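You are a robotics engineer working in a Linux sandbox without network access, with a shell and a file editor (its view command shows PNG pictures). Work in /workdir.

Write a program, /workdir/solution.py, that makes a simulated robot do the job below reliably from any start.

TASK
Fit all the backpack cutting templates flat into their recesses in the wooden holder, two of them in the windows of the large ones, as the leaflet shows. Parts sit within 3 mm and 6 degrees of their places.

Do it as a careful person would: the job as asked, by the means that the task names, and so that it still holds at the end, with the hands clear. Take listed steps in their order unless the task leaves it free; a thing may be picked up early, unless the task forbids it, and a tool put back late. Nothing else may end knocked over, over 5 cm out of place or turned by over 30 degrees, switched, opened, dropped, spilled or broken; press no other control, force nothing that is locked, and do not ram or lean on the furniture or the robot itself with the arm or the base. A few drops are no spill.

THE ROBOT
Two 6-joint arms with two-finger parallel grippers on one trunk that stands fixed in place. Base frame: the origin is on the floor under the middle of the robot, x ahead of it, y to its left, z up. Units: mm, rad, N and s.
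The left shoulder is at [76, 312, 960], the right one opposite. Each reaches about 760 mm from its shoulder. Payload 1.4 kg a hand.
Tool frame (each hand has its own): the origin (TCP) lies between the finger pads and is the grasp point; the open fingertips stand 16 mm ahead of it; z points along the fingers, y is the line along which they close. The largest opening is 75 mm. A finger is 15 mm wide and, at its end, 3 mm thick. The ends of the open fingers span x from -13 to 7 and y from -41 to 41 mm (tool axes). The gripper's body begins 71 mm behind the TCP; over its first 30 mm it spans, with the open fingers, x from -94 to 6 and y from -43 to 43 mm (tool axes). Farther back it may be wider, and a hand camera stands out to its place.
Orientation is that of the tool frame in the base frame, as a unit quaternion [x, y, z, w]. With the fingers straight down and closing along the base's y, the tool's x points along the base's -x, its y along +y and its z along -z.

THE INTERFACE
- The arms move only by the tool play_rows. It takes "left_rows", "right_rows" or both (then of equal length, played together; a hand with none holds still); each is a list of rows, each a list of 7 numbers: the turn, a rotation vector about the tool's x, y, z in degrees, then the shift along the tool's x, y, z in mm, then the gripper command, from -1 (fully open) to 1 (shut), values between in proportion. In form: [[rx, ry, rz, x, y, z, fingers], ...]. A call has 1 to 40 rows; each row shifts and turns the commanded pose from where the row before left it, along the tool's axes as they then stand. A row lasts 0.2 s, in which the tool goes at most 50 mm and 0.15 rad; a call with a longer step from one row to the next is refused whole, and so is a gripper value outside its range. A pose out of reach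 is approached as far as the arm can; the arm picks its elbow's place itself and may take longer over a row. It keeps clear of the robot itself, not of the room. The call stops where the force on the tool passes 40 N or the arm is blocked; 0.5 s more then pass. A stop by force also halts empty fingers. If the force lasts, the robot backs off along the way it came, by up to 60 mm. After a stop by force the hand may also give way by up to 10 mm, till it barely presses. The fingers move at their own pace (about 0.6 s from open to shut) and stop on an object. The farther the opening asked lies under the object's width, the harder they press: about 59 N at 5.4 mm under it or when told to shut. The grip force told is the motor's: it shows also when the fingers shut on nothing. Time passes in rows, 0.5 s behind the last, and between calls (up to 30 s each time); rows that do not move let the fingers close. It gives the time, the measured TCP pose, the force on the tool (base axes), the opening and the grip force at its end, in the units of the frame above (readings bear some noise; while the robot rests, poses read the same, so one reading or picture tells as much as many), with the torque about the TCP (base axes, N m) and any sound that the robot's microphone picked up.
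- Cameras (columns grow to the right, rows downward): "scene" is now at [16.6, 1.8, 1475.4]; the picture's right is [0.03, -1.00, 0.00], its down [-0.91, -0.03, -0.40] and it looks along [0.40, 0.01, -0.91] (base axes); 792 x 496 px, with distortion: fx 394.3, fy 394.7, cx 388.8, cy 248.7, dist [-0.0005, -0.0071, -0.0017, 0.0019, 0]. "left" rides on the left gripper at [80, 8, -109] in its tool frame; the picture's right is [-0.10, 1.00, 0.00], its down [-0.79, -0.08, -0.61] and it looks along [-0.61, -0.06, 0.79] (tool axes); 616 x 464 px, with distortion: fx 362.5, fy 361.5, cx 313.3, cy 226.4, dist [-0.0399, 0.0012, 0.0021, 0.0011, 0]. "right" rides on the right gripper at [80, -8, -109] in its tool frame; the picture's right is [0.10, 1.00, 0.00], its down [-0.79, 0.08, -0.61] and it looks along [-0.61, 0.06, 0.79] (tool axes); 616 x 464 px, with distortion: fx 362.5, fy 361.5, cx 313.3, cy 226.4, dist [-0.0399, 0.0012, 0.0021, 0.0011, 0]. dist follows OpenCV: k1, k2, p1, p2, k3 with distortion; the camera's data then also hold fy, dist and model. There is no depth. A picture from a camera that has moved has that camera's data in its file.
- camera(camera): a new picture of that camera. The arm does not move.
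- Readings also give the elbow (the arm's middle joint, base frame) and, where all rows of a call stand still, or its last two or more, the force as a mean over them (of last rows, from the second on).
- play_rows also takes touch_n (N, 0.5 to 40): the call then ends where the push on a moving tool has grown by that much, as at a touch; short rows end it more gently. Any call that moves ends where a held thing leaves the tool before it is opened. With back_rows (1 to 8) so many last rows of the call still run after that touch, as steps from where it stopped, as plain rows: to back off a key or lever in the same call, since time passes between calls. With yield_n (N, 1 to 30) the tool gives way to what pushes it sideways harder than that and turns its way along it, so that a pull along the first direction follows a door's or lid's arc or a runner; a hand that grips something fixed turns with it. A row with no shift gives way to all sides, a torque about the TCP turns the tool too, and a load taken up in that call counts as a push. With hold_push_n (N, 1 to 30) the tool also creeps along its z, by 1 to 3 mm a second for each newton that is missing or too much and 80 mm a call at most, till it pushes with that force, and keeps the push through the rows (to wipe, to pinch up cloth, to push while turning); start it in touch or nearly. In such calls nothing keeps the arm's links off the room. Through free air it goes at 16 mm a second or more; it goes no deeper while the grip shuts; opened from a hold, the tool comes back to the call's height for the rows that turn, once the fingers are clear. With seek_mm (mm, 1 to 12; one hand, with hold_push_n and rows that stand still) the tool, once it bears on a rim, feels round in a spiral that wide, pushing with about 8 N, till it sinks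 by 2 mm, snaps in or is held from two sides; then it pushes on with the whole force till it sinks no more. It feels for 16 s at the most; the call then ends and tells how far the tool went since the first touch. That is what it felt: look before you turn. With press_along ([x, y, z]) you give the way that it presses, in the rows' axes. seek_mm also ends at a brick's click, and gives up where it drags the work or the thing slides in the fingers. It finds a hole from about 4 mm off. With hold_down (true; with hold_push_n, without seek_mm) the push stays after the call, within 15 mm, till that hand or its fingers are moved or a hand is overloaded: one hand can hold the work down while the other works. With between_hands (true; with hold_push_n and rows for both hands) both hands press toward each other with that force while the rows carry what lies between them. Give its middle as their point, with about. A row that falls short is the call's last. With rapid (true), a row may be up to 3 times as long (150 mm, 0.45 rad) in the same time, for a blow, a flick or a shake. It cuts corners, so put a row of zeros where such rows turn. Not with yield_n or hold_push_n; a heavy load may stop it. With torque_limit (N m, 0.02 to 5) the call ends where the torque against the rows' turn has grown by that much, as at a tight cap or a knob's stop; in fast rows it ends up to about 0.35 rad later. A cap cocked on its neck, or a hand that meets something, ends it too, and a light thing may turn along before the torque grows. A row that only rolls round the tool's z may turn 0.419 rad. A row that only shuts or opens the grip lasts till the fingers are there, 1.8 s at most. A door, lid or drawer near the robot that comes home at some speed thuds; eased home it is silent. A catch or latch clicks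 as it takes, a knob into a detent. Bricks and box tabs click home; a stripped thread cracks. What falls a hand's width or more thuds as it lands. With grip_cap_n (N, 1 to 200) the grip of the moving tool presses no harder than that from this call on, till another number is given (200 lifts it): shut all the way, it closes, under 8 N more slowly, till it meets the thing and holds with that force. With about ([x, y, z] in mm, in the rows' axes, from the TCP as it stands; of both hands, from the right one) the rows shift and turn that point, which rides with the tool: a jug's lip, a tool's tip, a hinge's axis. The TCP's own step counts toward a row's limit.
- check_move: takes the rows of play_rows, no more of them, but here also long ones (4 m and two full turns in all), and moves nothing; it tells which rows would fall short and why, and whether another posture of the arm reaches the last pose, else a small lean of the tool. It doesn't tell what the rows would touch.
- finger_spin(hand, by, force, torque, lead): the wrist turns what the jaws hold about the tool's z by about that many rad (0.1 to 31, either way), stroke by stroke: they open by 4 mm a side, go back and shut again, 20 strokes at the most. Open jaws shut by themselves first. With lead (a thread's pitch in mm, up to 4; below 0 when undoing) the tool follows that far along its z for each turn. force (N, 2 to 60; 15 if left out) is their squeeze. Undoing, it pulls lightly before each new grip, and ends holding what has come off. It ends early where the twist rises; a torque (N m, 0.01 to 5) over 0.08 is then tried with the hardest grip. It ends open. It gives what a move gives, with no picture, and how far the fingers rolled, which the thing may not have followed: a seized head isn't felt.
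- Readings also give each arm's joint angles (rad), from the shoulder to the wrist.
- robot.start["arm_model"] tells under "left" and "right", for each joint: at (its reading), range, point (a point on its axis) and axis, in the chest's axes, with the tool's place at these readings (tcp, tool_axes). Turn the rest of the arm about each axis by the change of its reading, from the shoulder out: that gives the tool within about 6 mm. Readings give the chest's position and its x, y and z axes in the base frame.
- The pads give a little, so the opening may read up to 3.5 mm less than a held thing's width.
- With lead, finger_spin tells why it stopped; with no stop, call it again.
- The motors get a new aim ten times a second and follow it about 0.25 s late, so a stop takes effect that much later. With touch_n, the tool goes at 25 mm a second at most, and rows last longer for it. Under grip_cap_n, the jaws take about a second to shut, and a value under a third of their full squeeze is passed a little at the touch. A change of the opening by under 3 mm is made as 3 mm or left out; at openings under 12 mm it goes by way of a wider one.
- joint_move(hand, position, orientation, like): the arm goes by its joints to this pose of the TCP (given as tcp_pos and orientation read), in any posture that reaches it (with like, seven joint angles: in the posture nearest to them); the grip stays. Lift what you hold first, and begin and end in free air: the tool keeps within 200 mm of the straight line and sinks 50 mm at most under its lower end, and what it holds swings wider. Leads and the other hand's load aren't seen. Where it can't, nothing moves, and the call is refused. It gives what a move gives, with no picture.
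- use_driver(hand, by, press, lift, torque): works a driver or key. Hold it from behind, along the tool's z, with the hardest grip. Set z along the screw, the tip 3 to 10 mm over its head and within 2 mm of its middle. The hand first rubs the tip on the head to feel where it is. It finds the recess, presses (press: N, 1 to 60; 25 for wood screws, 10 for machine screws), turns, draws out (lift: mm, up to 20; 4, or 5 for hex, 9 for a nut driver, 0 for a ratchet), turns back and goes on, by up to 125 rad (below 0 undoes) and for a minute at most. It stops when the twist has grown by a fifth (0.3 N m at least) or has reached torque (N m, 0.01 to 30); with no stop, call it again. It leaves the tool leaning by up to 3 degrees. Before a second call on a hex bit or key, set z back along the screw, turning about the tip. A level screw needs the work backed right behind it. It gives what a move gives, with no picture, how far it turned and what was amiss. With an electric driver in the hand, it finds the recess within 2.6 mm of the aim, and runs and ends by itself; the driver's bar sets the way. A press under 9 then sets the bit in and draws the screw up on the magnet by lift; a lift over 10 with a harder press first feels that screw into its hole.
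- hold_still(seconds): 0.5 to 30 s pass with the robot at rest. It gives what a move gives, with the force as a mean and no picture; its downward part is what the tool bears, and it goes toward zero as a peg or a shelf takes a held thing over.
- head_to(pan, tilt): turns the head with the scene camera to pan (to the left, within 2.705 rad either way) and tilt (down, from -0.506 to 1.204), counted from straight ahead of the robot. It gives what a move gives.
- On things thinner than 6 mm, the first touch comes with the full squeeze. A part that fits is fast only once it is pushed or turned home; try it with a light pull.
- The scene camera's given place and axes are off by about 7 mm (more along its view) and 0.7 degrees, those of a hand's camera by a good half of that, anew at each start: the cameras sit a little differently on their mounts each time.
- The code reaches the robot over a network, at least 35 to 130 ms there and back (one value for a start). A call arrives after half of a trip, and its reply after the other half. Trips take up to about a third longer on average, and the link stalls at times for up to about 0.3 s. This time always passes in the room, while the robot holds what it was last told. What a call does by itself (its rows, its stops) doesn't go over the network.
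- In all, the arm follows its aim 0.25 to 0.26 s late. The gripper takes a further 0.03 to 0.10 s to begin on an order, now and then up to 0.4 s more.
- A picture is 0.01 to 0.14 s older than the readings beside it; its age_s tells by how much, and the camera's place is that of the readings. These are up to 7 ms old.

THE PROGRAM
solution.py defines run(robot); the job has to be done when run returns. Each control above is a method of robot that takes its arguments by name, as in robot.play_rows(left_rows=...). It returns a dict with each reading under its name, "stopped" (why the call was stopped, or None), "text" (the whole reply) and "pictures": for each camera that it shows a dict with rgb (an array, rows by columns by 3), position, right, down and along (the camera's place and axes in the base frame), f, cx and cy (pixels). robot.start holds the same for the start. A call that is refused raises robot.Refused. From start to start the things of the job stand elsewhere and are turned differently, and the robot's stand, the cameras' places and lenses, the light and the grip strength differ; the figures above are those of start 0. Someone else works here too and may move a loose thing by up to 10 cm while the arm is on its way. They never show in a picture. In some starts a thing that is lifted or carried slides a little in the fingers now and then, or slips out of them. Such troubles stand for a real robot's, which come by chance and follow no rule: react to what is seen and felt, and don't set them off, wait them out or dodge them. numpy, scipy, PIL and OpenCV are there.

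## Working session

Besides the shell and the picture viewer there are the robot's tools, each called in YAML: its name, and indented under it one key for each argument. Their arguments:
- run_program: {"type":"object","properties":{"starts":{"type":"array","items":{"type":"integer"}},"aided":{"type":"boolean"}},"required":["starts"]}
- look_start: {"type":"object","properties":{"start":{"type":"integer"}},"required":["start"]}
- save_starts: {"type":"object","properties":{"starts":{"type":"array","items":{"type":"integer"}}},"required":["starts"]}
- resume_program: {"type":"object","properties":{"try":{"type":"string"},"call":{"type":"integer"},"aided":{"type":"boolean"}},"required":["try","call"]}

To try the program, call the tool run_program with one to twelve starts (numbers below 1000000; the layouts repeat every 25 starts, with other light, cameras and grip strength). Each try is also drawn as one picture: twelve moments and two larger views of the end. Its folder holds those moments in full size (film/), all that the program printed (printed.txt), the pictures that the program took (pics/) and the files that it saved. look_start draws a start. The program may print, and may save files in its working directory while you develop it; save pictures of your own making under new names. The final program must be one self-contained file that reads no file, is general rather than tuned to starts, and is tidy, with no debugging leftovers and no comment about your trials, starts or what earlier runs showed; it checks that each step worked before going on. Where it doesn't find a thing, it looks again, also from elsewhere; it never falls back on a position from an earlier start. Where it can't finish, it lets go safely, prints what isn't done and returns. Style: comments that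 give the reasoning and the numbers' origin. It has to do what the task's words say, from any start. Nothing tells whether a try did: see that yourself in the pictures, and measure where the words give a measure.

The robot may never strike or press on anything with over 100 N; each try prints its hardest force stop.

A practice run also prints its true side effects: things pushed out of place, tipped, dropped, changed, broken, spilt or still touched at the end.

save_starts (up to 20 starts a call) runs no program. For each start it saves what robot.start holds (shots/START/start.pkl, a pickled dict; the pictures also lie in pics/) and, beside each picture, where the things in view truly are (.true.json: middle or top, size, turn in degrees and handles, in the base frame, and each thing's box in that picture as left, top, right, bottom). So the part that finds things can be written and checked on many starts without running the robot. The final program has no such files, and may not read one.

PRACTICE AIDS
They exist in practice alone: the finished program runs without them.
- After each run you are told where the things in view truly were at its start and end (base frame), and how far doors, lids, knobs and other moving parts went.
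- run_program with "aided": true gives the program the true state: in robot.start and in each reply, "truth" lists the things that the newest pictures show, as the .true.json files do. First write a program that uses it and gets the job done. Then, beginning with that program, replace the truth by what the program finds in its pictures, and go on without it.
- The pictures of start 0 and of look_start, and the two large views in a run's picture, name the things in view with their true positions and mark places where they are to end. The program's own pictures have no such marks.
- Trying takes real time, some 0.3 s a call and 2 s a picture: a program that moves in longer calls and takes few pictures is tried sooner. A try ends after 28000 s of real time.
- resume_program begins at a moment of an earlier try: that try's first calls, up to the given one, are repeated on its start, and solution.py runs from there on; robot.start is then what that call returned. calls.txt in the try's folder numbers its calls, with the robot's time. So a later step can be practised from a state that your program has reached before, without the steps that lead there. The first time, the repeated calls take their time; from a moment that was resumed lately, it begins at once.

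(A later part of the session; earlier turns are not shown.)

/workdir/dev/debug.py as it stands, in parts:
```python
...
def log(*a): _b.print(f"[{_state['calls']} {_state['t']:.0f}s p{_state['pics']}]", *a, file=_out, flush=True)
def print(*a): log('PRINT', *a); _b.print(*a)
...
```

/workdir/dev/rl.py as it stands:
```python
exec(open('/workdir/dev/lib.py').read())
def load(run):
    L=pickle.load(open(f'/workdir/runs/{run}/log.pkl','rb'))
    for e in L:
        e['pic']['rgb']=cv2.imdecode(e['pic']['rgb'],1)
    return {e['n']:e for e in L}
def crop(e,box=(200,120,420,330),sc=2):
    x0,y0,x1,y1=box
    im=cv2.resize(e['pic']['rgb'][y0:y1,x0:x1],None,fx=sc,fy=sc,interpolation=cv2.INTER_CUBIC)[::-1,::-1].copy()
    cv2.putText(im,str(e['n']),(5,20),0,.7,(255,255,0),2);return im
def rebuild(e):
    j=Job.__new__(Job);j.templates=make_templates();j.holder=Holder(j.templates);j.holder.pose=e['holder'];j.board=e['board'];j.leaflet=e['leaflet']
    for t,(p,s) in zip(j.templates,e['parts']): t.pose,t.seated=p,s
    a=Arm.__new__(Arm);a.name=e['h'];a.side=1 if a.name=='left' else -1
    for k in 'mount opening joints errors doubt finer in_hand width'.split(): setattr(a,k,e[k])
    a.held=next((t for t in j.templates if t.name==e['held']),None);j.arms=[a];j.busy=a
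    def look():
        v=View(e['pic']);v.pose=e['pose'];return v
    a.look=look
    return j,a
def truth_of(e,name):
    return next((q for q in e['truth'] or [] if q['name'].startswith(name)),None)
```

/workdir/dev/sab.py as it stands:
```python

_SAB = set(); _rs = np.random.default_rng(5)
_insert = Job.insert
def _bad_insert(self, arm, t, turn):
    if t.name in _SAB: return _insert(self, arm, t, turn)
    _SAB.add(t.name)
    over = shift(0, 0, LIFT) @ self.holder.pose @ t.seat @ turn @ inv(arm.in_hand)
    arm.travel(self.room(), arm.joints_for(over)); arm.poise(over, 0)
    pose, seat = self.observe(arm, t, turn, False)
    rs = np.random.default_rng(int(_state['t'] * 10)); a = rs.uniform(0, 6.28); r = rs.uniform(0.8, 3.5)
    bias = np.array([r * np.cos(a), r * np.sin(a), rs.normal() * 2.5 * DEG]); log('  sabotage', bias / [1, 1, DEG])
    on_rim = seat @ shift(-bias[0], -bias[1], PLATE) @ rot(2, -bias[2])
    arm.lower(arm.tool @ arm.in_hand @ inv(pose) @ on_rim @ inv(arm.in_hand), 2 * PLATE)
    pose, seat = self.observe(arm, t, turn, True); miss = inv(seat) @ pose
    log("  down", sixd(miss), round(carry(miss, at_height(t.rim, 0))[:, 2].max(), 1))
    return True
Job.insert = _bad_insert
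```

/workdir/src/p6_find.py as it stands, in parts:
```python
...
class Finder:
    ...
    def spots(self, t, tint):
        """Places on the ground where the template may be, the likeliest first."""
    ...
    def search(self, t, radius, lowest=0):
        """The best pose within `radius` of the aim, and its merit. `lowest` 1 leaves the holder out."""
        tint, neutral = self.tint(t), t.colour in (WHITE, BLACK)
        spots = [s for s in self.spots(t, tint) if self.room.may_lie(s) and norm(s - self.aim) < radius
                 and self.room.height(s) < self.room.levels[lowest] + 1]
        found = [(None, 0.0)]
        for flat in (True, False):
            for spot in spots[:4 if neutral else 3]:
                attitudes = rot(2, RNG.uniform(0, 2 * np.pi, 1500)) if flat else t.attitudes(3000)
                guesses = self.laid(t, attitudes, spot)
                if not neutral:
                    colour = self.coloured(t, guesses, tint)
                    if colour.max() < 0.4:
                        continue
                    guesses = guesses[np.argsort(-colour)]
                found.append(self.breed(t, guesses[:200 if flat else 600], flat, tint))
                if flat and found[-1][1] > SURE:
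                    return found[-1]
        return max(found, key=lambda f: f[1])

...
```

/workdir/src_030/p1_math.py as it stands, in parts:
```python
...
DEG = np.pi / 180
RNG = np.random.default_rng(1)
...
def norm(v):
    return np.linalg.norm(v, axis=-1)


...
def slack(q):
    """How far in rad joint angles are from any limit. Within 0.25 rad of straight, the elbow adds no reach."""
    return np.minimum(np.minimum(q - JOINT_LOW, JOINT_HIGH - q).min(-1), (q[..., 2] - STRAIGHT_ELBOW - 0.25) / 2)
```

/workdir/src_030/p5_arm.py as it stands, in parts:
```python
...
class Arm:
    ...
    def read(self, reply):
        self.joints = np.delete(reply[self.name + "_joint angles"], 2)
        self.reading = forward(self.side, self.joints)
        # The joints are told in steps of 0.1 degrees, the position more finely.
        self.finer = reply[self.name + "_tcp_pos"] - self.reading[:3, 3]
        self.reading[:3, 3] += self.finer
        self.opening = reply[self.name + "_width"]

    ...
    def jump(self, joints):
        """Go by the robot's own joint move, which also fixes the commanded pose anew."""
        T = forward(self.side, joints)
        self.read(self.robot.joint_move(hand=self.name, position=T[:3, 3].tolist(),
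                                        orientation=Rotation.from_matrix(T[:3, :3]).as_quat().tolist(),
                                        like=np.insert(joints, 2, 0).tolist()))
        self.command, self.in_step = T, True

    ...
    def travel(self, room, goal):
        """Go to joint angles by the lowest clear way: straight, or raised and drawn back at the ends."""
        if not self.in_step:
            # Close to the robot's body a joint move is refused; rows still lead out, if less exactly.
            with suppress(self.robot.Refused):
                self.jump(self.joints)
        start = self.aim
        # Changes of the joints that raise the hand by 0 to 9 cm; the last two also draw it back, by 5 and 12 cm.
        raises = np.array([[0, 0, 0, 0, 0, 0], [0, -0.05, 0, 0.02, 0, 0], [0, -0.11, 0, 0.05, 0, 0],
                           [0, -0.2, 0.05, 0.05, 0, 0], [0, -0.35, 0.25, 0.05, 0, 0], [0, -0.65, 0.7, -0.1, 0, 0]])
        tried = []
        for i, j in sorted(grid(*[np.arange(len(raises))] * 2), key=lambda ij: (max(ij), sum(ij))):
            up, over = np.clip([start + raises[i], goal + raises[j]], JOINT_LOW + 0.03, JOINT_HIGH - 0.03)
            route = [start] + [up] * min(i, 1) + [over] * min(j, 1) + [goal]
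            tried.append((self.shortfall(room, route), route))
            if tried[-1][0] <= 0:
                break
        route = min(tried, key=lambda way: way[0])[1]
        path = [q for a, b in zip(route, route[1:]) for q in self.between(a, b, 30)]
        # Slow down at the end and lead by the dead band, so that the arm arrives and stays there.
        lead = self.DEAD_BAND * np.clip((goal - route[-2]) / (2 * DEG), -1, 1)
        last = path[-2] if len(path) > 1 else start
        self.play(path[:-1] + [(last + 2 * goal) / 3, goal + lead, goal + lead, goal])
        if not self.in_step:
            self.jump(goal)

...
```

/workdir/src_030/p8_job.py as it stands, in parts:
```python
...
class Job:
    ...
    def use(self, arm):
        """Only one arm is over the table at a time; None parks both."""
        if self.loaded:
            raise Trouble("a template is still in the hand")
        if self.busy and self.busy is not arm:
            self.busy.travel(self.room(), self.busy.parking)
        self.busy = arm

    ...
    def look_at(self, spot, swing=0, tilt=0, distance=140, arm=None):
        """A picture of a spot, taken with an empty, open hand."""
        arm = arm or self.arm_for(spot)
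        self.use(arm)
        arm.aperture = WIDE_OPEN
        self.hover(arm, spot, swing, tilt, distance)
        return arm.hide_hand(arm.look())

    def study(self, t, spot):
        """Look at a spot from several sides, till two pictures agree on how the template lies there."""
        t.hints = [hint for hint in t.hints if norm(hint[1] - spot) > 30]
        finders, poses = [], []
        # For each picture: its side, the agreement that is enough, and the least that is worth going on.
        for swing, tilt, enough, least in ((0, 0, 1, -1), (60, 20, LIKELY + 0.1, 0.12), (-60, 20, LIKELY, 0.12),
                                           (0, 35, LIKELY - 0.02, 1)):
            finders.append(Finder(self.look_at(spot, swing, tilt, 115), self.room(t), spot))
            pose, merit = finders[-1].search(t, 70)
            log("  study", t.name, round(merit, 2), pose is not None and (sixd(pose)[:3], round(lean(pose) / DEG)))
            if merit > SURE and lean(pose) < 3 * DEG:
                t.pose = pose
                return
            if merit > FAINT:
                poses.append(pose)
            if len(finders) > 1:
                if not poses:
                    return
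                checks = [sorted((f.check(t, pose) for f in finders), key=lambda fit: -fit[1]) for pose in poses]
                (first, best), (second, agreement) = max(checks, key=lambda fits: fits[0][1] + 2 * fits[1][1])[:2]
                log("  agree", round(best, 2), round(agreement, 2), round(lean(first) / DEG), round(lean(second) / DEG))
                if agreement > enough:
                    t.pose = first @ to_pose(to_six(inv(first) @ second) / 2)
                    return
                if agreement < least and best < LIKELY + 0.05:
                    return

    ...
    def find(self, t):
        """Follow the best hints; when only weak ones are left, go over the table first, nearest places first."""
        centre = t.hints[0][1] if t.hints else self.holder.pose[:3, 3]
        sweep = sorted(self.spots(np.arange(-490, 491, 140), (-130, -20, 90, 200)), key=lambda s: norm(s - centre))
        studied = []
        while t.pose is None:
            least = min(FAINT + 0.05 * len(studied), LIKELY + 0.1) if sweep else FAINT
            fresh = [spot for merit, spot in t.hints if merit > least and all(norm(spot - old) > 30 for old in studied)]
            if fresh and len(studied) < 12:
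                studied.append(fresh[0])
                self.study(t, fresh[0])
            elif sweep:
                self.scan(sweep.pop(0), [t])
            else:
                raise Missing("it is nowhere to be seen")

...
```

```bash
cd /workdir; export OMP_NUM_THREADS=1 OPENBLAS_NUM_THREADS=1; python - <<'E'
p='src/p6_find.py'; s=open(p).read()
def rep(a,b):
    global s
    assert s.count(a)==1,a
    s=s.replace(a,b)
rep('''            for spot in spots[:4 if neutral else 3]:
''','''            for spot in spots[:4 if neutral else 3] + [self.aim]:
''')
open(p,'w').write(s)
p='src/p8_job.py'; s=open(p).read()
rep('''        finders, poses = [], []
''','''        finders, poses = [], []
        aside = RNG.uniform(-25, 25)   # so that the arm's shadow falls otherwise in a second study
''')
rep('''self.look_at(spot, swing, tilt, 115)''','''self.look_at(spot, swing + aside, tilt, 115)''')
rep('''        """Follow the best hints; when only weak ones are left, go over the table first, nearest places first."""
''','''        """Follow the best hints, to each place twice at most; with only weak ones left, go over the table first."""
''')
rep('''            fresh = [spot for merit, spot in t.hints if merit > least and all(norm(spot - old) > 30 for old in studied)]
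''','''            fresh = [s for merit, s in t.hints if merit > least and sum(norm(s - old) < 30 for old in studied) < 2]
''')
open(p,'w').write(s)
E
grep -n "falls short" -B6 runs/030_start84/out.txt runs/030_start98/out.txt | grep -v "holder\|held" | cut -c1-220
```

```text
runs/030_start84/out.txt-470-[484 1306s p143]   poise [-0.36  1.34 -2.21  1.02  0.29 -0.62]
runs/030_start84/out.txt-473-[485 1306s p144]   sabotage [-1.97  0.77 -0.19]
runs/030_start84/out.txt-474-[486 1308s p144]   poise [-0.53  1.   -4.01  2.21  0.4  -0.73]
runs/030_start84/out.txt-475-[486 1308s p144] 
runs/030_start84/out.txt:476:[486 1308s p144] PRINT right strap: the right arm falls short of its aim
--
runs/030_start84/out.txt-486-[504 1344s p147]   poise [-0.62  0.47 -1.67  0.69 -0.13 -0.65]
runs/030_start84/out.txt-489-[505 1344s p148]   over [ 6.98  2.53 35.35  0.91  0.4  -0.05]
runs/030_start84/out.txt-490-[506 1346s p148]   poise [-0.64  0.38 -3.    1.67 -0.44 -0.99]
runs/030_start84/out.txt-491-[506 1346s p148] 
runs/030_start84/out.txt:492:[506 1346s p148] PRINT right strap: the right arm falls short of its aim
--
runs/030_start98/out.txt-293-[281 773s p90] pick right gusset left 0 pitch 23 12.0 0
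runs/030_start98/out.txt-294-[283 778s p91]   again 0.74 [ 0.48  2.2   1.23  0.5  -0.06 -0.14] 0 False
runs/030_start98/out.txt-295-[287 784s p91]   grip [-0.19  1.73  0.21 -0.37 -0.42  0.21] 11.2
runs/030_start98/out.txt-297-[291 794s p92]   poise [-0.04  1.31 -3.07  1.94  0.16 -0.04]
runs/030_start98/out.txt-298-[291 794s p92] 
runs/030_start98/out.txt:299:[291 794s p92] PRINT right gusset: the left arm falls short of its aim
--
runs/030_start98/out.txt-419-[426 1088s p131]   again 0.72 [-0.81  1.52  0.92 -0.2  -0.07 -0.1 ] 0 False
runs/030_start98/out.txt-420-[431 1096s p131]   MOVED play_rows handle template [360. 267. 780.] -72.0 0 -> [364. 263. 780.] -70.0 0
runs/030_start98/out.txt-421-[431 1096s p131]   grip [ 0.73  4.85  2.34 -0.13  0.18  0.31] 11.2
runs/030_start98/out.txt-423-[435 1108s p132]   poise [-0.34  1.62 -4.15  2.26 -0.26 -0.14]
runs/030_start98/out.txt-424-[435 1108s p132] 
runs/030_start98/out.txt:425:[435 1108s p132] PRINT handle: the left arm falls short of its aim
runs/030_start98/out.txt-426-[437 1111s p132]   poise [-0.22  1.57 -3.41  1.91  0.15 -0.08]
runs/030_start98/out.txt-427-[437 1111s p132] 
runs/030_start98/out.txt:428:[437 1111s p132] PRINT handle: the left arm falls short of its aim
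```

```bash
cd /workdir; export OMP_NUM_THREADS=1 OPENBLAS_NUM_THREADS=1; sed -n '284,325p;415,450p' runs/030_start98/out.txt | grep -v "holder \|  held" | cut -c1-200; python - <<'E'
exec(open('/workdir/dev/rl.py').read())
L=pickle.load(open('/workdir/runs/030_start98/log.pkl','rb'))
for e in L:
    if e['n'] in (92,93,94,95,132,133,134,135,136): print(e['n'],e['h'],e['joints'],round(float(slack(e['joints'])),2),e['errors'][:6]/DEG)
E
```

```text
[272 758s p87]   poise [ 0.08  0.13 -1.38  1.11  0.22 -0.  ]
[273 760s p87]   read [ 0.49  0.02  6.88 -0.79 -0.28  0.05]
[274 760s p88]   down [ 0.83  0.62  0.66 -0.12  0.05  0.02] 0.7
[281 773s p90]   inspect left gusset 2 0.81 0.81 marks 0.89 [0.66 0.52 0.48 0.09 0.2  0.12] [0.64 0.52 0.51 0.12 0.29 0.12] true ([508.0, 174.0, 792.0], -90.0, 0) 0.59
[281 773s p90]   cost 2.9
[281 773s p90] pick right gusset left 0 pitch 23 12.0 0
[283 778s p91]   again 0.74 [ 0.48  2.2   1.23  0.5  -0.06 -0.14] 0 False
[287 784s p91]   grip [-0.19  1.73  0.21 -0.37 -0.42  0.21] 11.2
[291 794s p92]   poise [-0.04  1.31 -3.07  1.94  0.16 -0.04]
[291 794s p92] 
[291 794s p92] PRINT right gusset: the left arm falls short of its aim
[291 794s p92] set down [100.   -47.    17.78   0.     0.    30.  ] 0
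[297 806s p93]   MOVED play_rows right gusset template [425. -41. 802.] -60.0 0 -> [425. -41. 798.] -60.0 0
[298 809s p93]   cost 1.1
[298 809s p93] pick right gusset right 0 pitch 0 12.0 0
[301 821s p94]   again 0.53 [-0.16  0.58 -0.5   0.   -0.24  0.66] 0.0 False
[306 830s p94]   grip [-0.25  0.32 -1.05 -0.55 -0.1  -0.04] 11.5
[310 836s p95]   poise [-0.11 -0.11 -0.16  0.26 -0.09 -0.22]
[311 836s p96]   over [ 4.72  1.18 31.87 -0.34  0.1  -0.2 ]
[312 839s p96]   poise [-0.1  -0.02 -0.23  0.23  0.01 -0.13]
[313 841s p96]   read [-1.31 -0.73  7.57  0.32 -0.28 -0.03]
[314 841s p97]   down [ 0.09 -0.54  0.57  0.14  0.09  0.47] 0.6
[321 857s p99]   inspect right gusset 2 0.76 0.76 marks 0.87 [-0.21 -0.53  0.62  0.05 -0.02  0.35] [-0.21 -0.55  0.65  0.06 -0.02  0.34] true ([506.0, -55.0, 792.0], -90.0, 0) 0.65
[321 857s p99]   cost 1.0
[321 857s p99] pick left strap left 0 pitch 0 12.0 0
[324 870s p100]   again 0.94 [-2.98  1.58 -0.96 -0.16 -0.04 -0.29] 0 False
[328 876s p100]   grip [-1.01  0.26  1.6   0.12  0.03  0.06] 11.2
[332 889s p101]   poise [-0.07  0.81 -1.71  1.03 -0.23  0.06]
[423 1076s p130]   inspect right strap 2 0.75 0.76 marks 0.85 [-0.23  0.27  0.65 -0.12  0.04  0.14] [-0.25  0.25  0.69 -0.14  0.26  0.13] true ([507.0, -94.0, 792.0], -90.0, 0) 0.78
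[423 1076s p130]   cost 0.8
[423 1076s p130] pick handle left 0 pitch 0 12.0 0
[426 1088s p131]   again 0.72 [-0.81  1.52  0.92 -0.2  -0.07 -0.1 ] 0 False
[431 1096s p131]   MOVED play_rows handle template [360. 267. 780.] -72.0 0 -> [364. 263. 780.] -70.0 0
[431 1096s p131]   grip [ 0.73  4.85  2.34 -0.13  0.18  0.31] 11.2
[435 1108s p132]   poise [-0.34  1.62 -4.15  2.26 -0.26 -0.14]
[435 1108s p132] 
[435 1108s p132] PRINT handle: the left arm falls short of its aim
[437 1111s p132]   poise [-0.22  1.57 -3.41  1.91  0.15 -0.08]
[437 1111s p132] 
[437 1111s p132] PRINT handle: the left arm falls short of its aim
[437 1111s p132] set down [112. -95.  -0.   0.   0.   0.] 0
[443 1123s p133]   MOVED play_rows handle template [377. -59. 785.] 90.0 1 -> [379. -59. 780.] 91.0 0
[444 1125s p133]   cost 0.5
[444 1125s p133] pick handle right 0 pitch 0 12.0 0
[447 1138s p134]   again 0.59 [ 5.72  7.25 -0.1   0.03  0.07  0.86] 0.61 [ 5.79  7.3  -0.01  0.12 -0.04  0.89]
[450 1149s p134]   MOVED play_rows handle template [379. -59. 780.] 91.0 0 -> [377. -60. 780.] 91.0 0
[450 1149s p134]   grip [ 0.42 -1.7   0.55  0.27  0.08  0.06] 11.2
[454 1155s p135]   poise [-0.09 -0.3   0.29  0.15 -0.25 -0.21]
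[455 1155s p136]   over [ 1.53 -1.34 32.01 -0.25  0.12 -0.09]
[456 1158s p136]   poise [-0.12 -0.83  0.44 -0.21 -0.36 -0.15]
[457 1160s p136]   read [ 0.16  0.26  3.84 -0.11  0.16 -0.14]
[458 1160s p137]   down [-0.07  0.09  2.63  0.09 -0.02 -0.65] 2.6
[459 1162s p137]   poise [-0.13  0.01 -0.13  0.46 -0.33 -0.18]
[460 1164s p137]   read [-0.7   0.11  6.75 -0.18  0.19 -0.34]
92 left [-0.21  0.7   1.5   0.66  1.28 -0.73] 0.51 [ 0.01 -0.21  0.78 -0.18  0.69 -0.43]
93 left [0.79 0.79 1.27 0.77 1.78 0.63] 0.39 [ 0.01 -0.21  0.78 -0.18  0.69 -0.43]
94 right [0.5  0.78 1.25 1.15 1.55 1.41] 0.38 [-0.06 -0.07  0.85 -2.47  0.97  0.6 ]
95 right [0.51 0.82 1.25 1.13 1.55 1.41] 0.38 [-0.06 -0.07  0.85 -2.47  0.97  0.6 ]
132 left [0.01 0.4  1.98 0.75 1.56 0.85] 0.75 [ 0.01 -0.21  0.78 -0.18  0.69 -0.43]
133 left [ 0.95  0.87  1.19  1.08  1.57 -1.69] 0.35 [ 0.01 -0.21  0.78 -0.18  0.69 -0.43]
134 right [ 0.76  0.62  1.6   0.96  1.55 -1.47] 0.56 [-0.06 -0.07  0.85 -2.47  0.97  0.6 ]
135 right [ 0.74  0.64  1.61  0.93  1.54 -1.51] 0.55 [-0.06 -0.07  0.85 -2.47  0.97  0.6 ]
136 right [ 0.69  0.77  1.32  1.08  1.55 -1.55] 0.42 [-0.06 -0.07  0.85 -2.47  0.97  0.6 ]
```

```bash
cd /workdir; for r in 030_start98 030_start84; do echo $r; grep "poise\|pick \|STOP\|REACH" runs/$r/out.txt | awk '/pick/{print; n=0; next} n<1{print; n++}' | cut -c1-120 | head -50; done
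```

```text
030_start98
[62 284s p28] pick front panel right 0 pitch 30 12.0 0
[73 313s p30]   poise [-0.04  0.05  0.2   0.09 -0.23 -0.03]
[88 341s p36] pick front panel left 0 pitch 23 12.0 2
[98 376s p38]   poise [-0.1   0.2  -0.79  0.54  0.2  -0.05]
[109 393s p42] pick back panel left 0 pitch 0 12.0 0
[119 417s p44]   poise [-0.09  0.2  -0.2   0.03 -0.05  0.07]
[130 434s p48] pick lash patch right 0 pitch 0 12.0 45
[146 478s p51] pick lash patch left 0 pitch 0 12.0 0
[156 514s p53]   poise [ 0.15  0.72 -1.25  0.63  0.33  0.39]
[171 543s p59] pick lash patch left 0 pitch 0 12.0 17
[180 568s p61]   poise [-0.05  0.57 -1.72  1.18 -0.1   0.11]
[194 593s p66] pick front pocket right 0 pitch -7 12.0 0
[197 604s p67] pick front pocket right 0 pitch -7 12.0 0
[208 625s p69]   poise [ 0.09 -0.43 -0.41  0.39 -0.06  0.09]
[219 642s p73] pick left gusset right 0 pitch 0 12.0 0
[233 678s p76] pick left gusset left 0 pitch 0 12.0 0
[245 706s p78]   poise [-0.01  0.38 -0.92  0.59  0.04  0.24]
[260 734s p84] pick left gusset left 0 pitch 0 12.0 5
[270 756s p86]   poise [-0.    0.39 -0.78  0.51 -0.15  0.13]
[281 773s p90] pick right gusset left 0 pitch 23 12.0 0
[291 794s p92]   poise [-0.04  1.31 -3.07  1.94  0.16 -0.04]
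[298 809s p93] pick right gusset right 0 pitch 0 12.0 0
[310 836s p95]   poise [-0.11 -0.11 -0.16  0.26 -0.09 -0.22]
[321 857s p99] pick left strap left 0 pitch 0 12.0 0
[332 889s p101]   poise [-0.07  0.81 -1.71  1.03 -0.23  0.06]
[347 921s p107] pick left strap left 0 pitch 0 12.0 3
[358 945s p109]   poise [ 0.11  0.67 -1.62  1.04  0.01  0.56]
[378 976s p116] pick right strap right 0 pitch 0 12.0 0
[388 1003s p118]   poise [-0.15 -0.33 -0.33  0.49  0.16  0.03]
[403 1036s p124] pick right strap right 0 pitch 0 12.0 8
[412 1060s p126]   poise [-0.16 -0.08 -0.01  0.32 -0.24 -0.41]
[423 1076s p130] pick handle left 0 pitch 0 12.0 0
[435 1108s p132]   poise [-0.34  1.62 -4.15  2.26 -0.26 -0.14]
[444 1125s p133] pick handle right 0 pitch 0 12.0 0
[454 1155s p135]   poise [-0.09 -0.3   0.29  0.15 -0.25 -0.21]
[468 1177s p140] pick side pocket left 0 pitch -30 12.0 0
[482 1218s p142]   poise [ 0.31  0.05 -0.89  0.26  0.07  0.57]
[493 1236s p146] pick bag floor left 0 pitch 0 12.0 0
[504 1264s p148]   poise [-0.19  1.23 -2.15  1.42 -0.17  0.36]
[519 1297s p154] pick bag floor left 0 pitch 0 12.0 0
[530 1321s p156]   poise [ 0.01  1.15 -2.09  1.27  0.08  0.23]
030_start84
[76 361s p34] pick front panel right 0 pitch 30 12.0 0
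[83 381s p35]   STOP/SOUND play_rows stopped in row 8 (right hand): the held thing left the tool; the commanded pose is 
[86 384s p36] pick front panel right 0 pitch 30 12.0 0
[96 407s p38]   poise [-0.15 -0.05 -0.08  0.46 -0.21 -0.18]
[111 438s p44] pick front panel right 0 pitch 38 12.0 3
[120 466s p46]   poise [-0.23  0.47 -0.07  0.45 -0.16 -0.4 ]
[134 490s p51] pick back panel left 0 pitch 38 12.0 2
[150 539s p54] pick back panel right 0 pitch 30 12.0 0
[162 578s p56]   poise [-0.17  0.1   0.22  0.21 -0.23 -0.26]
[177 608s p62] pick back panel right 0 pitch 30 12.0 5
[186 634s p64]   poise [-0.19  0.42  0.35  0.04  0.09 -0.29]
[200 657s p69] pick lash patch right 0 pitch 38 12.0 51
[212 697s p71]   poise [-0.33  0.65 -0.66  0.34  0.04 -0.3 ]
[223 715s p75] pick front pocket right 0 pitch 23 12.0 0
[234 740s p77]   poise [-0.32  0.59 -0.13 -0.03  0.11 -0.18]
[245 758s p81] pick left gusset right 0 pitch 0 12.0 0
[261 797s p84] pick left gusset right 0 pitch 38 12.0 0
[272 829s p86]   poise [-0.34 -0.17  0.64 -0.2   0.02 -0.24]
[287 854s p92] pick left gusset left 0 pitch 38 12.0 12
[297 897s p94]   poise [-0.12 -0.48  1.11 -0.31 -0.11 -0.03]
[308 913s p98] pick right gusset left 0 pitch 38 12.0 0
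[322 944s p101] pick right gusset right 0 pitch 23 12.0 0
[334 976s p103]   poise [-0.32  0.35 -0.68  0.62 -0.14 -0.4 ]
[349 1004s p109] pick right gusset right 0 pitch 23 12.0 6
[360 1027s p111]   poise [-0.44  0.26 -1.06  0.58 -0.17 -0.63]
[377 1055s p117] pick left strap left 0 pitch 0 12.0 13
[393 1097s p120] pick left strap left 0 pitch 38 12.0 0
[402 1125s p122]   poise [ 0.04 -0.2  -0.46  0.62 -0.13 -0.16]
[417 1153s p128] pick left strap left 0 pitch 45 12.0 14
[432 1187s p131] pick left strap left 0 pitch 38 12.0 0
[442 1212s p133]   poise [-0.03 -0.24  0.14  0.19  0.23 -0.18]
[456 1238s p138] pick right strap right 0 pitch 38 12.0 0
[473 1280s p141] pick right strap right 0 pitch -15 12.0 0
[484 1306s p143]   poise [-0.36  1.34 -2.21  1.02  0.29 -0.62]
[493 1322s p145] pick right strap right 0 pitch 23 12.0 0
[504 1344s p147]   poise [-0.62  0.47 -1.67  0.69 -0.13 -0.65]
[525 1380s p154] pick handle right 0 pitch 0 12.0 56
[527 1389s p155] pick handle right 0 pitch 30 12.0 1
[539 1415s p157]   poise [-0.67  0.64 -0.36  0.24 -0.47 -0.81]
[554 1445s p163] pick handle right 0 pitch 0 12.0 6
[565 1470s p164] pick handle right 0 pitch 0 12.0 5
[576 1494s p166]   poise [-0.63  0.52 -0.07 -0.13  0.09 -1.01]
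[599 1532s p174] pick side pocket right 0 pitch -22 12.0 45
[615 1563s p177] pick side pocket right 0 pitch 23 12.0 0
[626 1587s p179]   poise [-0.38 -0.74  2.2  -1.35  0.03 -0.25]
[641 1615s p185] pick side pocket left 0 pitch 23 12.0 10
[717 1815s p217] pick bag floor left 0 pitch 38 12.0 0
[722 1837s p219] pick bag floor left 0 pitch 38 12.0 0
[737 1873s p222] pick bag floor right 0 pitch 0 12.0 0
[749 1908s p224]   poise [-0.35 -0.7   2.24 -1.25  0.11 -0.59]
```

```bash
cd /workdir; cat > dev/p1.py <<'E'
import re,glob,sys,numpy as np
np.set_printoptions(precision=2,suppress=True,linewidth=170)
rows=[]
for f in sorted(sum((glob.glob(f'/workdir/runs/{r}*/out.txt') for r in sys.argv[1:]),[])):
    arm=None; first=False
    for l in open(f):
        m=re.match(r'\[(\d+) (\d+)s p\d+\] pick .* (left|right) 0',l)
        if m: arm=m[3]; first=True
        m=re.match(r'\[(\d+) (\d+)s p\d+\]\s+poise \[(.*)\]',l)
        if m and first: rows.append([int(m[1])]+[float(x) for x in m[3].split()]); first=False
A=np.array(rows)
for a,b in ((0,120),(120,180),(180,240),(240,320),(320,450),(450,2000)):
    m=(A[:,0]>=a)&(A[:,0]<b); print(a,b,m.sum(),'mean',A[m,1:].mean(0),'sd',A[m,1:].std(0))
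E
python dev/p1.py 026 027 028 029 030; sed -n 1,12p runs/030_start98/calls.txt | cut -c1-300
```

```text
0 120 37 mean [-0.06 -0.15  0.12  0.09  0.05 -0.06] sd [0.1  0.24 0.54 0.38 0.18 0.15]
120 180 44 mean [-0.03 -0.06  0.01  0.12  0.02 -0.04] sd [0.1  0.41 0.6  0.36 0.19 0.18]
180 240 35 mean [-0.07 -0.01 -0.05  0.15 -0.01 -0.06] sd [0.13 0.36 0.59 0.36 0.2  0.19]
240 320 47 mean [-0.06 -0.05 -0.1   0.16  0.01 -0.09] sd [0.14 0.38 0.71 0.47 0.18 0.21]
320 450 63 mean [-0.08 -0.13  0.01  0.13  0.02 -0.13] sd [0.18 0.52 0.97 0.55 0.19 0.21]
450 2000 60 mean [-0.04 -0.29  0.46 -0.19 -0.11 -0.07] sd [0.24 0.62 1.32 0.84 0.21 0.3 ]
1 1.4 s joint_move
2 2.5 s joint_move
3 3.6 s head_to
4 3.6 s camera
5 19.5 s play_rows
6 19.6 s camera
7 23.9 s play_rows
8 24.0 s camera
9 30.6 s play_rows
10 30.7 s camera
11 35.8 s play_rows
12 35.8 s camera
```

```bash
cd /workdir; export OMP_NUM_THREADS=1 OPENBLAS_NUM_THREADS=1; python - <<'E'
p='src/p5_arm.py'; s=open(p).read()
def rep(a,b):
    global s
    assert s.count(a)==1,a
    s=s.replace(a,b)
rep('''                self.jump(self.joints)
''','''                self.jump(self.aim)
''')
open(p,'w').write(s)
p='src/p8_job.py'; s=open(p).read()
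rep('''        self.use(arm)
        planned, arm.aperture''','''        self.use(arm)
        arm.in_step = False   # over hundreds of rows the commanded pose drifts by millimetres
        planned, arm.aperture''')
open(p,'w').write(s)
E
sh mk.sh; cat dev/sab.py >> solution.py; python -m py_compile solution.py
```

```text
(no output)
```

run_program:
  starts: [59,48,77,78,79,86]
  aided: true

```text
start 59: the program ran to its end; ended at 1766 s after 667 calls; force stops 0; side effects: none; picture: runs/031_start59/film.png
truly, at the start (base frame, mm): back panel template middle [614.0, 142.0, 780.0], turned 90.0 degrees; front panel template middle [614.0, -322.0, 780.0], turned -96.0 degrees; left gusset template middle [460.0, -407.0, 780.0], turned -3.0 degrees; right gusset template middle [617.0, 228.0, 780.0], turned -85.0 degrees; left strap template middle [487.0, 349.0, 771.0], turned 161.0 degrees; right strap template middle [630.0, -481.0, 780.0], turned 24.0 degrees; bag floor template middle [500.0, 245.0, 780.0], turned 90.0 degrees; side pocket template middle [446.0, -199.0, 773.0], turned -61.0 degrees; handle template middle [435.0, 149.0, 765.0], turned 109.0 degrees; front pocket template middle [524.0, -360.0, 780.0], turned -85.0 degrees; lash patch template middle [442.0, -478.0, 767.0], turned -57.0 degrees
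truly, at the end (base frame, mm): back panel template middle [609.0, -43.0, 792.0], turned -90.0 degrees; front panel template middle [608.0, -139.0, 792.0], turned -90.0 degrees; left gusset template middle [608.0, 24.0, 792.0], turned -90.0 degrees; right gusset template middle [607.0, -205.0, 792.0], turned -89.0 degrees; left strap template middle [608.0, 64.0, 792.0], turned -89.0 degrees; right strap template middle [606.0, -244.0, 792.0], turned -90.0 degrees; bag floor template middle [524.0, -90.0, 792.0], turned -90.0 degrees; side pocket template middle [525.0, 15.0, 792.0], turned -90.0 degrees; handle template middle [524.0, -201.0, 792.0], turned 90.0 degrees; front pocket template middle [589.0, -139.0, 792.0], turned -91.0 degrees; lash patch template middle [630.0, -43.0, 792.0], turned 88.0 degrees
front panel: it does not lie flat in its recess
back panel: it does not lie flat in its recess
left gusset: it does not lie flat in its recess
right gusset: it does not lie flat in its recess
left strap: it does not lie flat in its recess
handle: it does not lie flat in its recess
side pocket: it does not lie flat in its recess
All templates are in place.

start 48: the program ran to its end; ended at 1300 s after 484 calls; force stops 0; side effects: none; picture: runs/031_start48/film.png
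truly, at the start (base frame, mm): back panel template middle [514.0, 292.0, 780.0], turned 90.0 degrees; front panel template middle [514.0, -172.0, 780.0], turned -96.0 degrees; left gusset template middle [519.0, -258.0, 780.0], turned 90.0 degrees; right gusset template middle [517.0, 378.0, 780.0], turned -85.0 degrees; left strap template middle [537.0, 508.0, 762.0], turned 131.0 degrees; right strap template middle [515.0, -318.0, 780.0], turned 90.0 degrees; bag floor template middle [369.0, 402.0, 780.0], turned 122.0 degrees; side pocket template middle [400.0, -165.0, 780.0], turned 0.0 degrees; handle template middle [360.0, 267.0, 780.0], turned -72.0 degrees; front pocket template middle [400.0, -240.0, 780.0], turned 180.0 degrees; lash patch template middle [340.0, -343.0, 767.0], turned -26.0 degrees; template holder middle [482.0, 60.0, 777.0], turned -90.0 degrees; grey project board middle [468.0, 60.0, 759.0], turned -90.0 degrees
truly, at the end (base frame, mm): back panel template middle [508.0, 107.0, 792.0], turned -90.0 degrees; front panel template middle [508.0, 12.0, 792.0], turned -91.0 degrees; left gusset template middle [508.0, 174.0, 792.0], turned -90.0 degrees; right gusset template middle [507.0, -55.0, 792.0], turned -90.0 degrees; left strap template middle [507.0, 214.0, 792.0], turned -90.0 degrees; right strap template middle [506.0, -94.0, 792.0], turned -90.0 degrees; bag floor template middle [424.0, 60.0, 792.0], turned -91.0 degrees; side pocket template middle [425.0, 164.0, 792.0], turned -90.0 degrees; handle template middle [424.0, -50.0, 792.0], turned 90.0 degrees; front pocket template middle [489.0, 12.0, 792.0], turned -92.0 degrees; lash patch template middle [528.0, 107.0, 792.0], turned -90.0 degrees
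front panel: it does not lie flat in its recess
lash patch: it does not lie flat in its recess
left gusset: it does not lie flat in its recess
right strap: it does not lie flat in its recess
All templates are in place.

start 77: the program ran to its end; ended at 1859 s after 688 calls; force stops 0; side effects: none; picture: runs/031_start77/film.png
truly, at the start (base frame, mm): back panel template middle [564.0, 292.0, 780.0], turned 90.0 degrees; front panel template middle [564.0, -172.0, 780.0], turned -96.0 degrees; left gusset template middle [569.0, -258.0, 780.0], turned 90.0 degrees; right gusset template middle [588.0, 380.0, 780.0], turned 98.0 degrees; right strap template middle [526.0, -355.0, 775.0], turned 33.0 degrees; bag floor template middle [416.0, 405.0, 780.0], turned 161.0 degrees; side pocket template middle [450.0, -165.0, 780.0], turned 0.0 degrees; handle template middle [456.0, 305.0, 780.0], turned -10.0 degrees; front pocket template middle [450.0, -240.0, 780.0], turned -180.0 degrees; lash patch template middle [452.0, -312.0, 780.0], turned -60.0 degrees; template holder middle [532.0, 60.0, 777.0], turned -90.0 degrees; grey project board middle [518.0, 60.0, 759.0], turned -90.0 degrees
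truly, at the end (base frame, mm): back panel template middle [558.0, 109.0, 792.0], turned -90.0 degrees; front panel template middle [558.0, 12.0, 792.0], turned -90.0 degrees; left gusset template middle [558.0, 175.0, 792.0], turned -89.0 degrees; right gusset template middle [557.0, -55.0, 792.0], turned -90.0 degrees; left strap template middle [557.0, 214.0, 792.0], turned -89.0 degrees; right strap template middle [556.0, -94.0, 792.0], turned -89.0 degrees; bag floor template middle [474.0, 60.0, 792.0], turned -90.0 degrees; side pocket template middle [475.0, 165.0, 792.0], turned -90.0 degrees; handle template middle [474.0, -50.0, 792.0], turned 90.0 degrees; front pocket template middle [539.0, 12.0, 792.0], turned -91.0 degrees; lash patch template middle [579.0, 109.0, 792.0], turned 89.0 degrees
front panel: it does not lie flat in its recess
back panel: it does not lie flat in its recess
left gusset: it does not lie flat in its recess
right gusset: it does not lie flat in its recess
left strap: the left arm was stopped: stopped in row 1 (left hand): the held thing left the tool; the commanded pose is now the measured one
left strap: it is no longer there
left strap: it is no longer there
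left strap: it is no longer there
left strap: it is no longer there
left strap: the fingers missed it
left strap: the fingers missed it
left strap: the fingers missed it
handle: it does not lie flat in its recess
bag floor: it does not lie flat in its recess
All templates are in place.

start 78: the program ran to its end; ended at 1518 s after 587 calls; force stops 0; side effects: none; picture: runs/031_start78/film.png
truly, at the start (base frame, mm): back panel template middle [564.0, 92.0, 780.0], turned 90.0 degrees; front panel template middle [564.0, -372.0, 780.0], turned -96.0 degrees; left gusset template middle [569.0, -458.0, 780.0], turned 90.0 degrees; right gusset template middle [567.0, 178.0, 780.0], turned -85.0 degrees; left strap template middle [623.0, 292.0, 762.0], turned 39.0 degrees; right strap template middle [522.0, -537.0, 780.0], turned -24.0 degrees; bag floor template middle [450.0, 195.0, 780.0], turned 90.0 degrees; side pocket template middle [390.0, -378.0, 769.0], turned -90.0 degrees; handle template middle [437.0, 115.0, 780.0], turned 31.0 degrees; front pocket template middle [463.0, -441.0, 780.0], turned 101.0 degrees; lash patch template middle [440.0, -525.0, 780.0], turned 64.0 degrees; template holder middle [532.0, -140.0, 777.0], turned -90.0 degrees; grey project board middle [518.0, -140.0, 759.0], turned -90.0 degrees; leaflet middle [731.0, -175.0, 883.0], turned -90.0 degrees
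truly, at the end (base frame, mm): back panel template middle [558.0, -92.0, 792.0], turned -90.0 degrees; front panel template middle [558.0, -188.0, 792.0], turned -90.0 degrees; left gusset template middle [558.0, -25.0, 792.0], turned -90.0 degrees; right gusset template middle [557.0, -255.0, 792.0], turned -90.0 degrees; left strap template middle [558.0, 14.0, 792.0], turned -90.0 degrees; right strap template middle [556.0, -294.0, 792.0], turned -89.0 degrees; bag floor template middle [474.0, -140.0, 792.0], turned -91.0 degrees; side pocket template middle [475.0, -35.0, 792.0], turned -90.0 degrees; handle template middle [474.0, -250.0, 792.0], turned -90.0 degrees; front pocket template middle [539.0, -187.0, 792.0], turned -90.0 degrees; lash patch template middle [579.0, -92.0, 792.0], turned 91.0 degrees
front panel: it does not lie flat in its recess
back panel: it does not lie flat in its recess
front pocket: it does not lie flat in its recess
left gusset: it does not lie flat in its recess
right gusset: it does not lie flat in its recess
left strap: it does not lie flat in its recess
bag floor: it does not lie flat in its recess
All templates are in place.

start 79: the program ran to its end; ended at 1819 s after 678 calls; force stops 0; side effects: none; picture: runs/031_start79/film.png
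truly, at the start (base frame, mm): back panel template middle [564.0, 142.0, 780.0], turned 90.0 degrees; front panel template middle [564.0, -322.0, 780.0], turned -96.0 degrees; left gusset template middle [569.0, -408.0, 780.0], turned 90.0 degrees; right gusset template middle [637.0, 243.0, 777.0], turned 49.0 degrees; left strap template middle [549.0, 371.0, 762.0], turned 44.0 degrees; right strap template middle [557.0, -502.0, 776.0], turned 29.0 degrees; bag floor template middle [455.0, 228.0, 780.0], turned -115.0 degrees; side pocket template middle [390.0, -198.0, 769.0], turned -90.0 degrees; handle template middle [456.0, 155.0, 780.0], turned -10.0 degrees; front pocket template middle [433.0, -310.0, 780.0], turned -64.0 degrees; lash patch template middle [432.0, -519.0, 760.0], turned -159.0 degrees
truly, at the end (base frame, mm): back panel template middle [558.0, -43.0, 792.0], turned -90.0 degrees; front panel template middle [558.0, -139.0, 792.0], turned -90.0 degrees; left gusset template middle [558.0, 25.0, 792.0], turned -90.0 degrees; right gusset template middle [558.0, -205.0, 792.0], turned -90.0 degrees; left strap template middle [558.0, 64.0, 792.0], turned -89.0 degrees; right strap template middle [557.0, -244.0, 792.0], turned -89.0 degrees; bag floor template middle [474.0, -90.0, 792.0], turned -90.0 degrees; side pocket template middle [475.0, 15.0, 792.0], turned -90.0 degrees; handle template middle [474.0, -201.0, 792.0], turned 90.0 degrees; front pocket template middle [539.0, -139.0, 792.0], turned -90.0 degrees; lash patch template middle [580.0, -43.0, 792.0], turned -91.0 degrees
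front panel: it does not lie flat in its recess
back panel: it does not lie flat in its recess
front pocket: it does not lie flat in its recess
left gusset: it does not lie flat in its recess
left strap: it does not lie flat in its recess
right strap: it does not lie flat in its recess
handle: it does not lie flat in its recess
bag floor: it does not lie flat in its recess
All templates are in place.

start 86: the program ran to its end; ended at 1347 s after 495 calls; force stops 0; side effects: none; picture: runs/031_start86/film.png
truly, at the start (base frame, mm): back panel template middle [514.0, 142.0, 780.0], turned 90.0 degrees; front panel template middle [514.0, -322.0, 780.0], turned -96.0 degrees; left gusset template middle [519.0, -408.0, 780.0], turned 90.0 degrees; right gusset template middle [517.0, 228.0, 780.0], turned -85.0 degrees; left strap template middle [485.0, 359.0, 762.0], turned 167.0 degrees; right strap template middle [543.0, -453.0, 780.0], turned 94.0 degrees; bag floor template middle [362.0, 238.0, 780.0], turned -38.0 degrees; side pocket template middle [421.0, -333.0, 780.0], turned -166.0 degrees; handle template middle [393.0, 143.0, 780.0], turned -109.0 degrees; front pocket template middle [400.0, -390.0, 780.0], turned 180.0 degrees; lash patch template middle [363.0, -527.0, 760.0], turned -112.0 degrees
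truly, at the end (base frame, mm): back panel template middle [508.0, -42.0, 792.0], turned -89.0 degrees; front panel template middle [508.0, -138.0, 792.0], turned -90.0 degrees; left gusset template middle [507.0, 24.0, 792.0], turned -90.0 degrees; right gusset template middle [506.0, -205.0, 792.0], turned -89.0 degrees; left strap template middle [507.0, 64.0, 792.0], turned -89.0 degrees; right strap template middle [506.0, -244.0, 792.0], turned -90.0 degrees; bag floor template middle [424.0, -90.0, 792.0], turned -90.0 degrees; side pocket template middle [425.0, 15.0, 792.0], turned -90.0 degrees; handle template middle [424.0, -200.0, 792.0], turned -90.0 degrees; front pocket template middle [489.0, -138.0, 792.0], turned -88.0 degrees; lash patch template middle [530.0, -41.0, 792.0], turned -177.0 degrees
front panel: it does not lie flat in its recess
right strap: it does not lie flat in its recess
handle: it does not lie flat in its recess
bag floor: it does not lie flat in its recess
All templates are in place.
```

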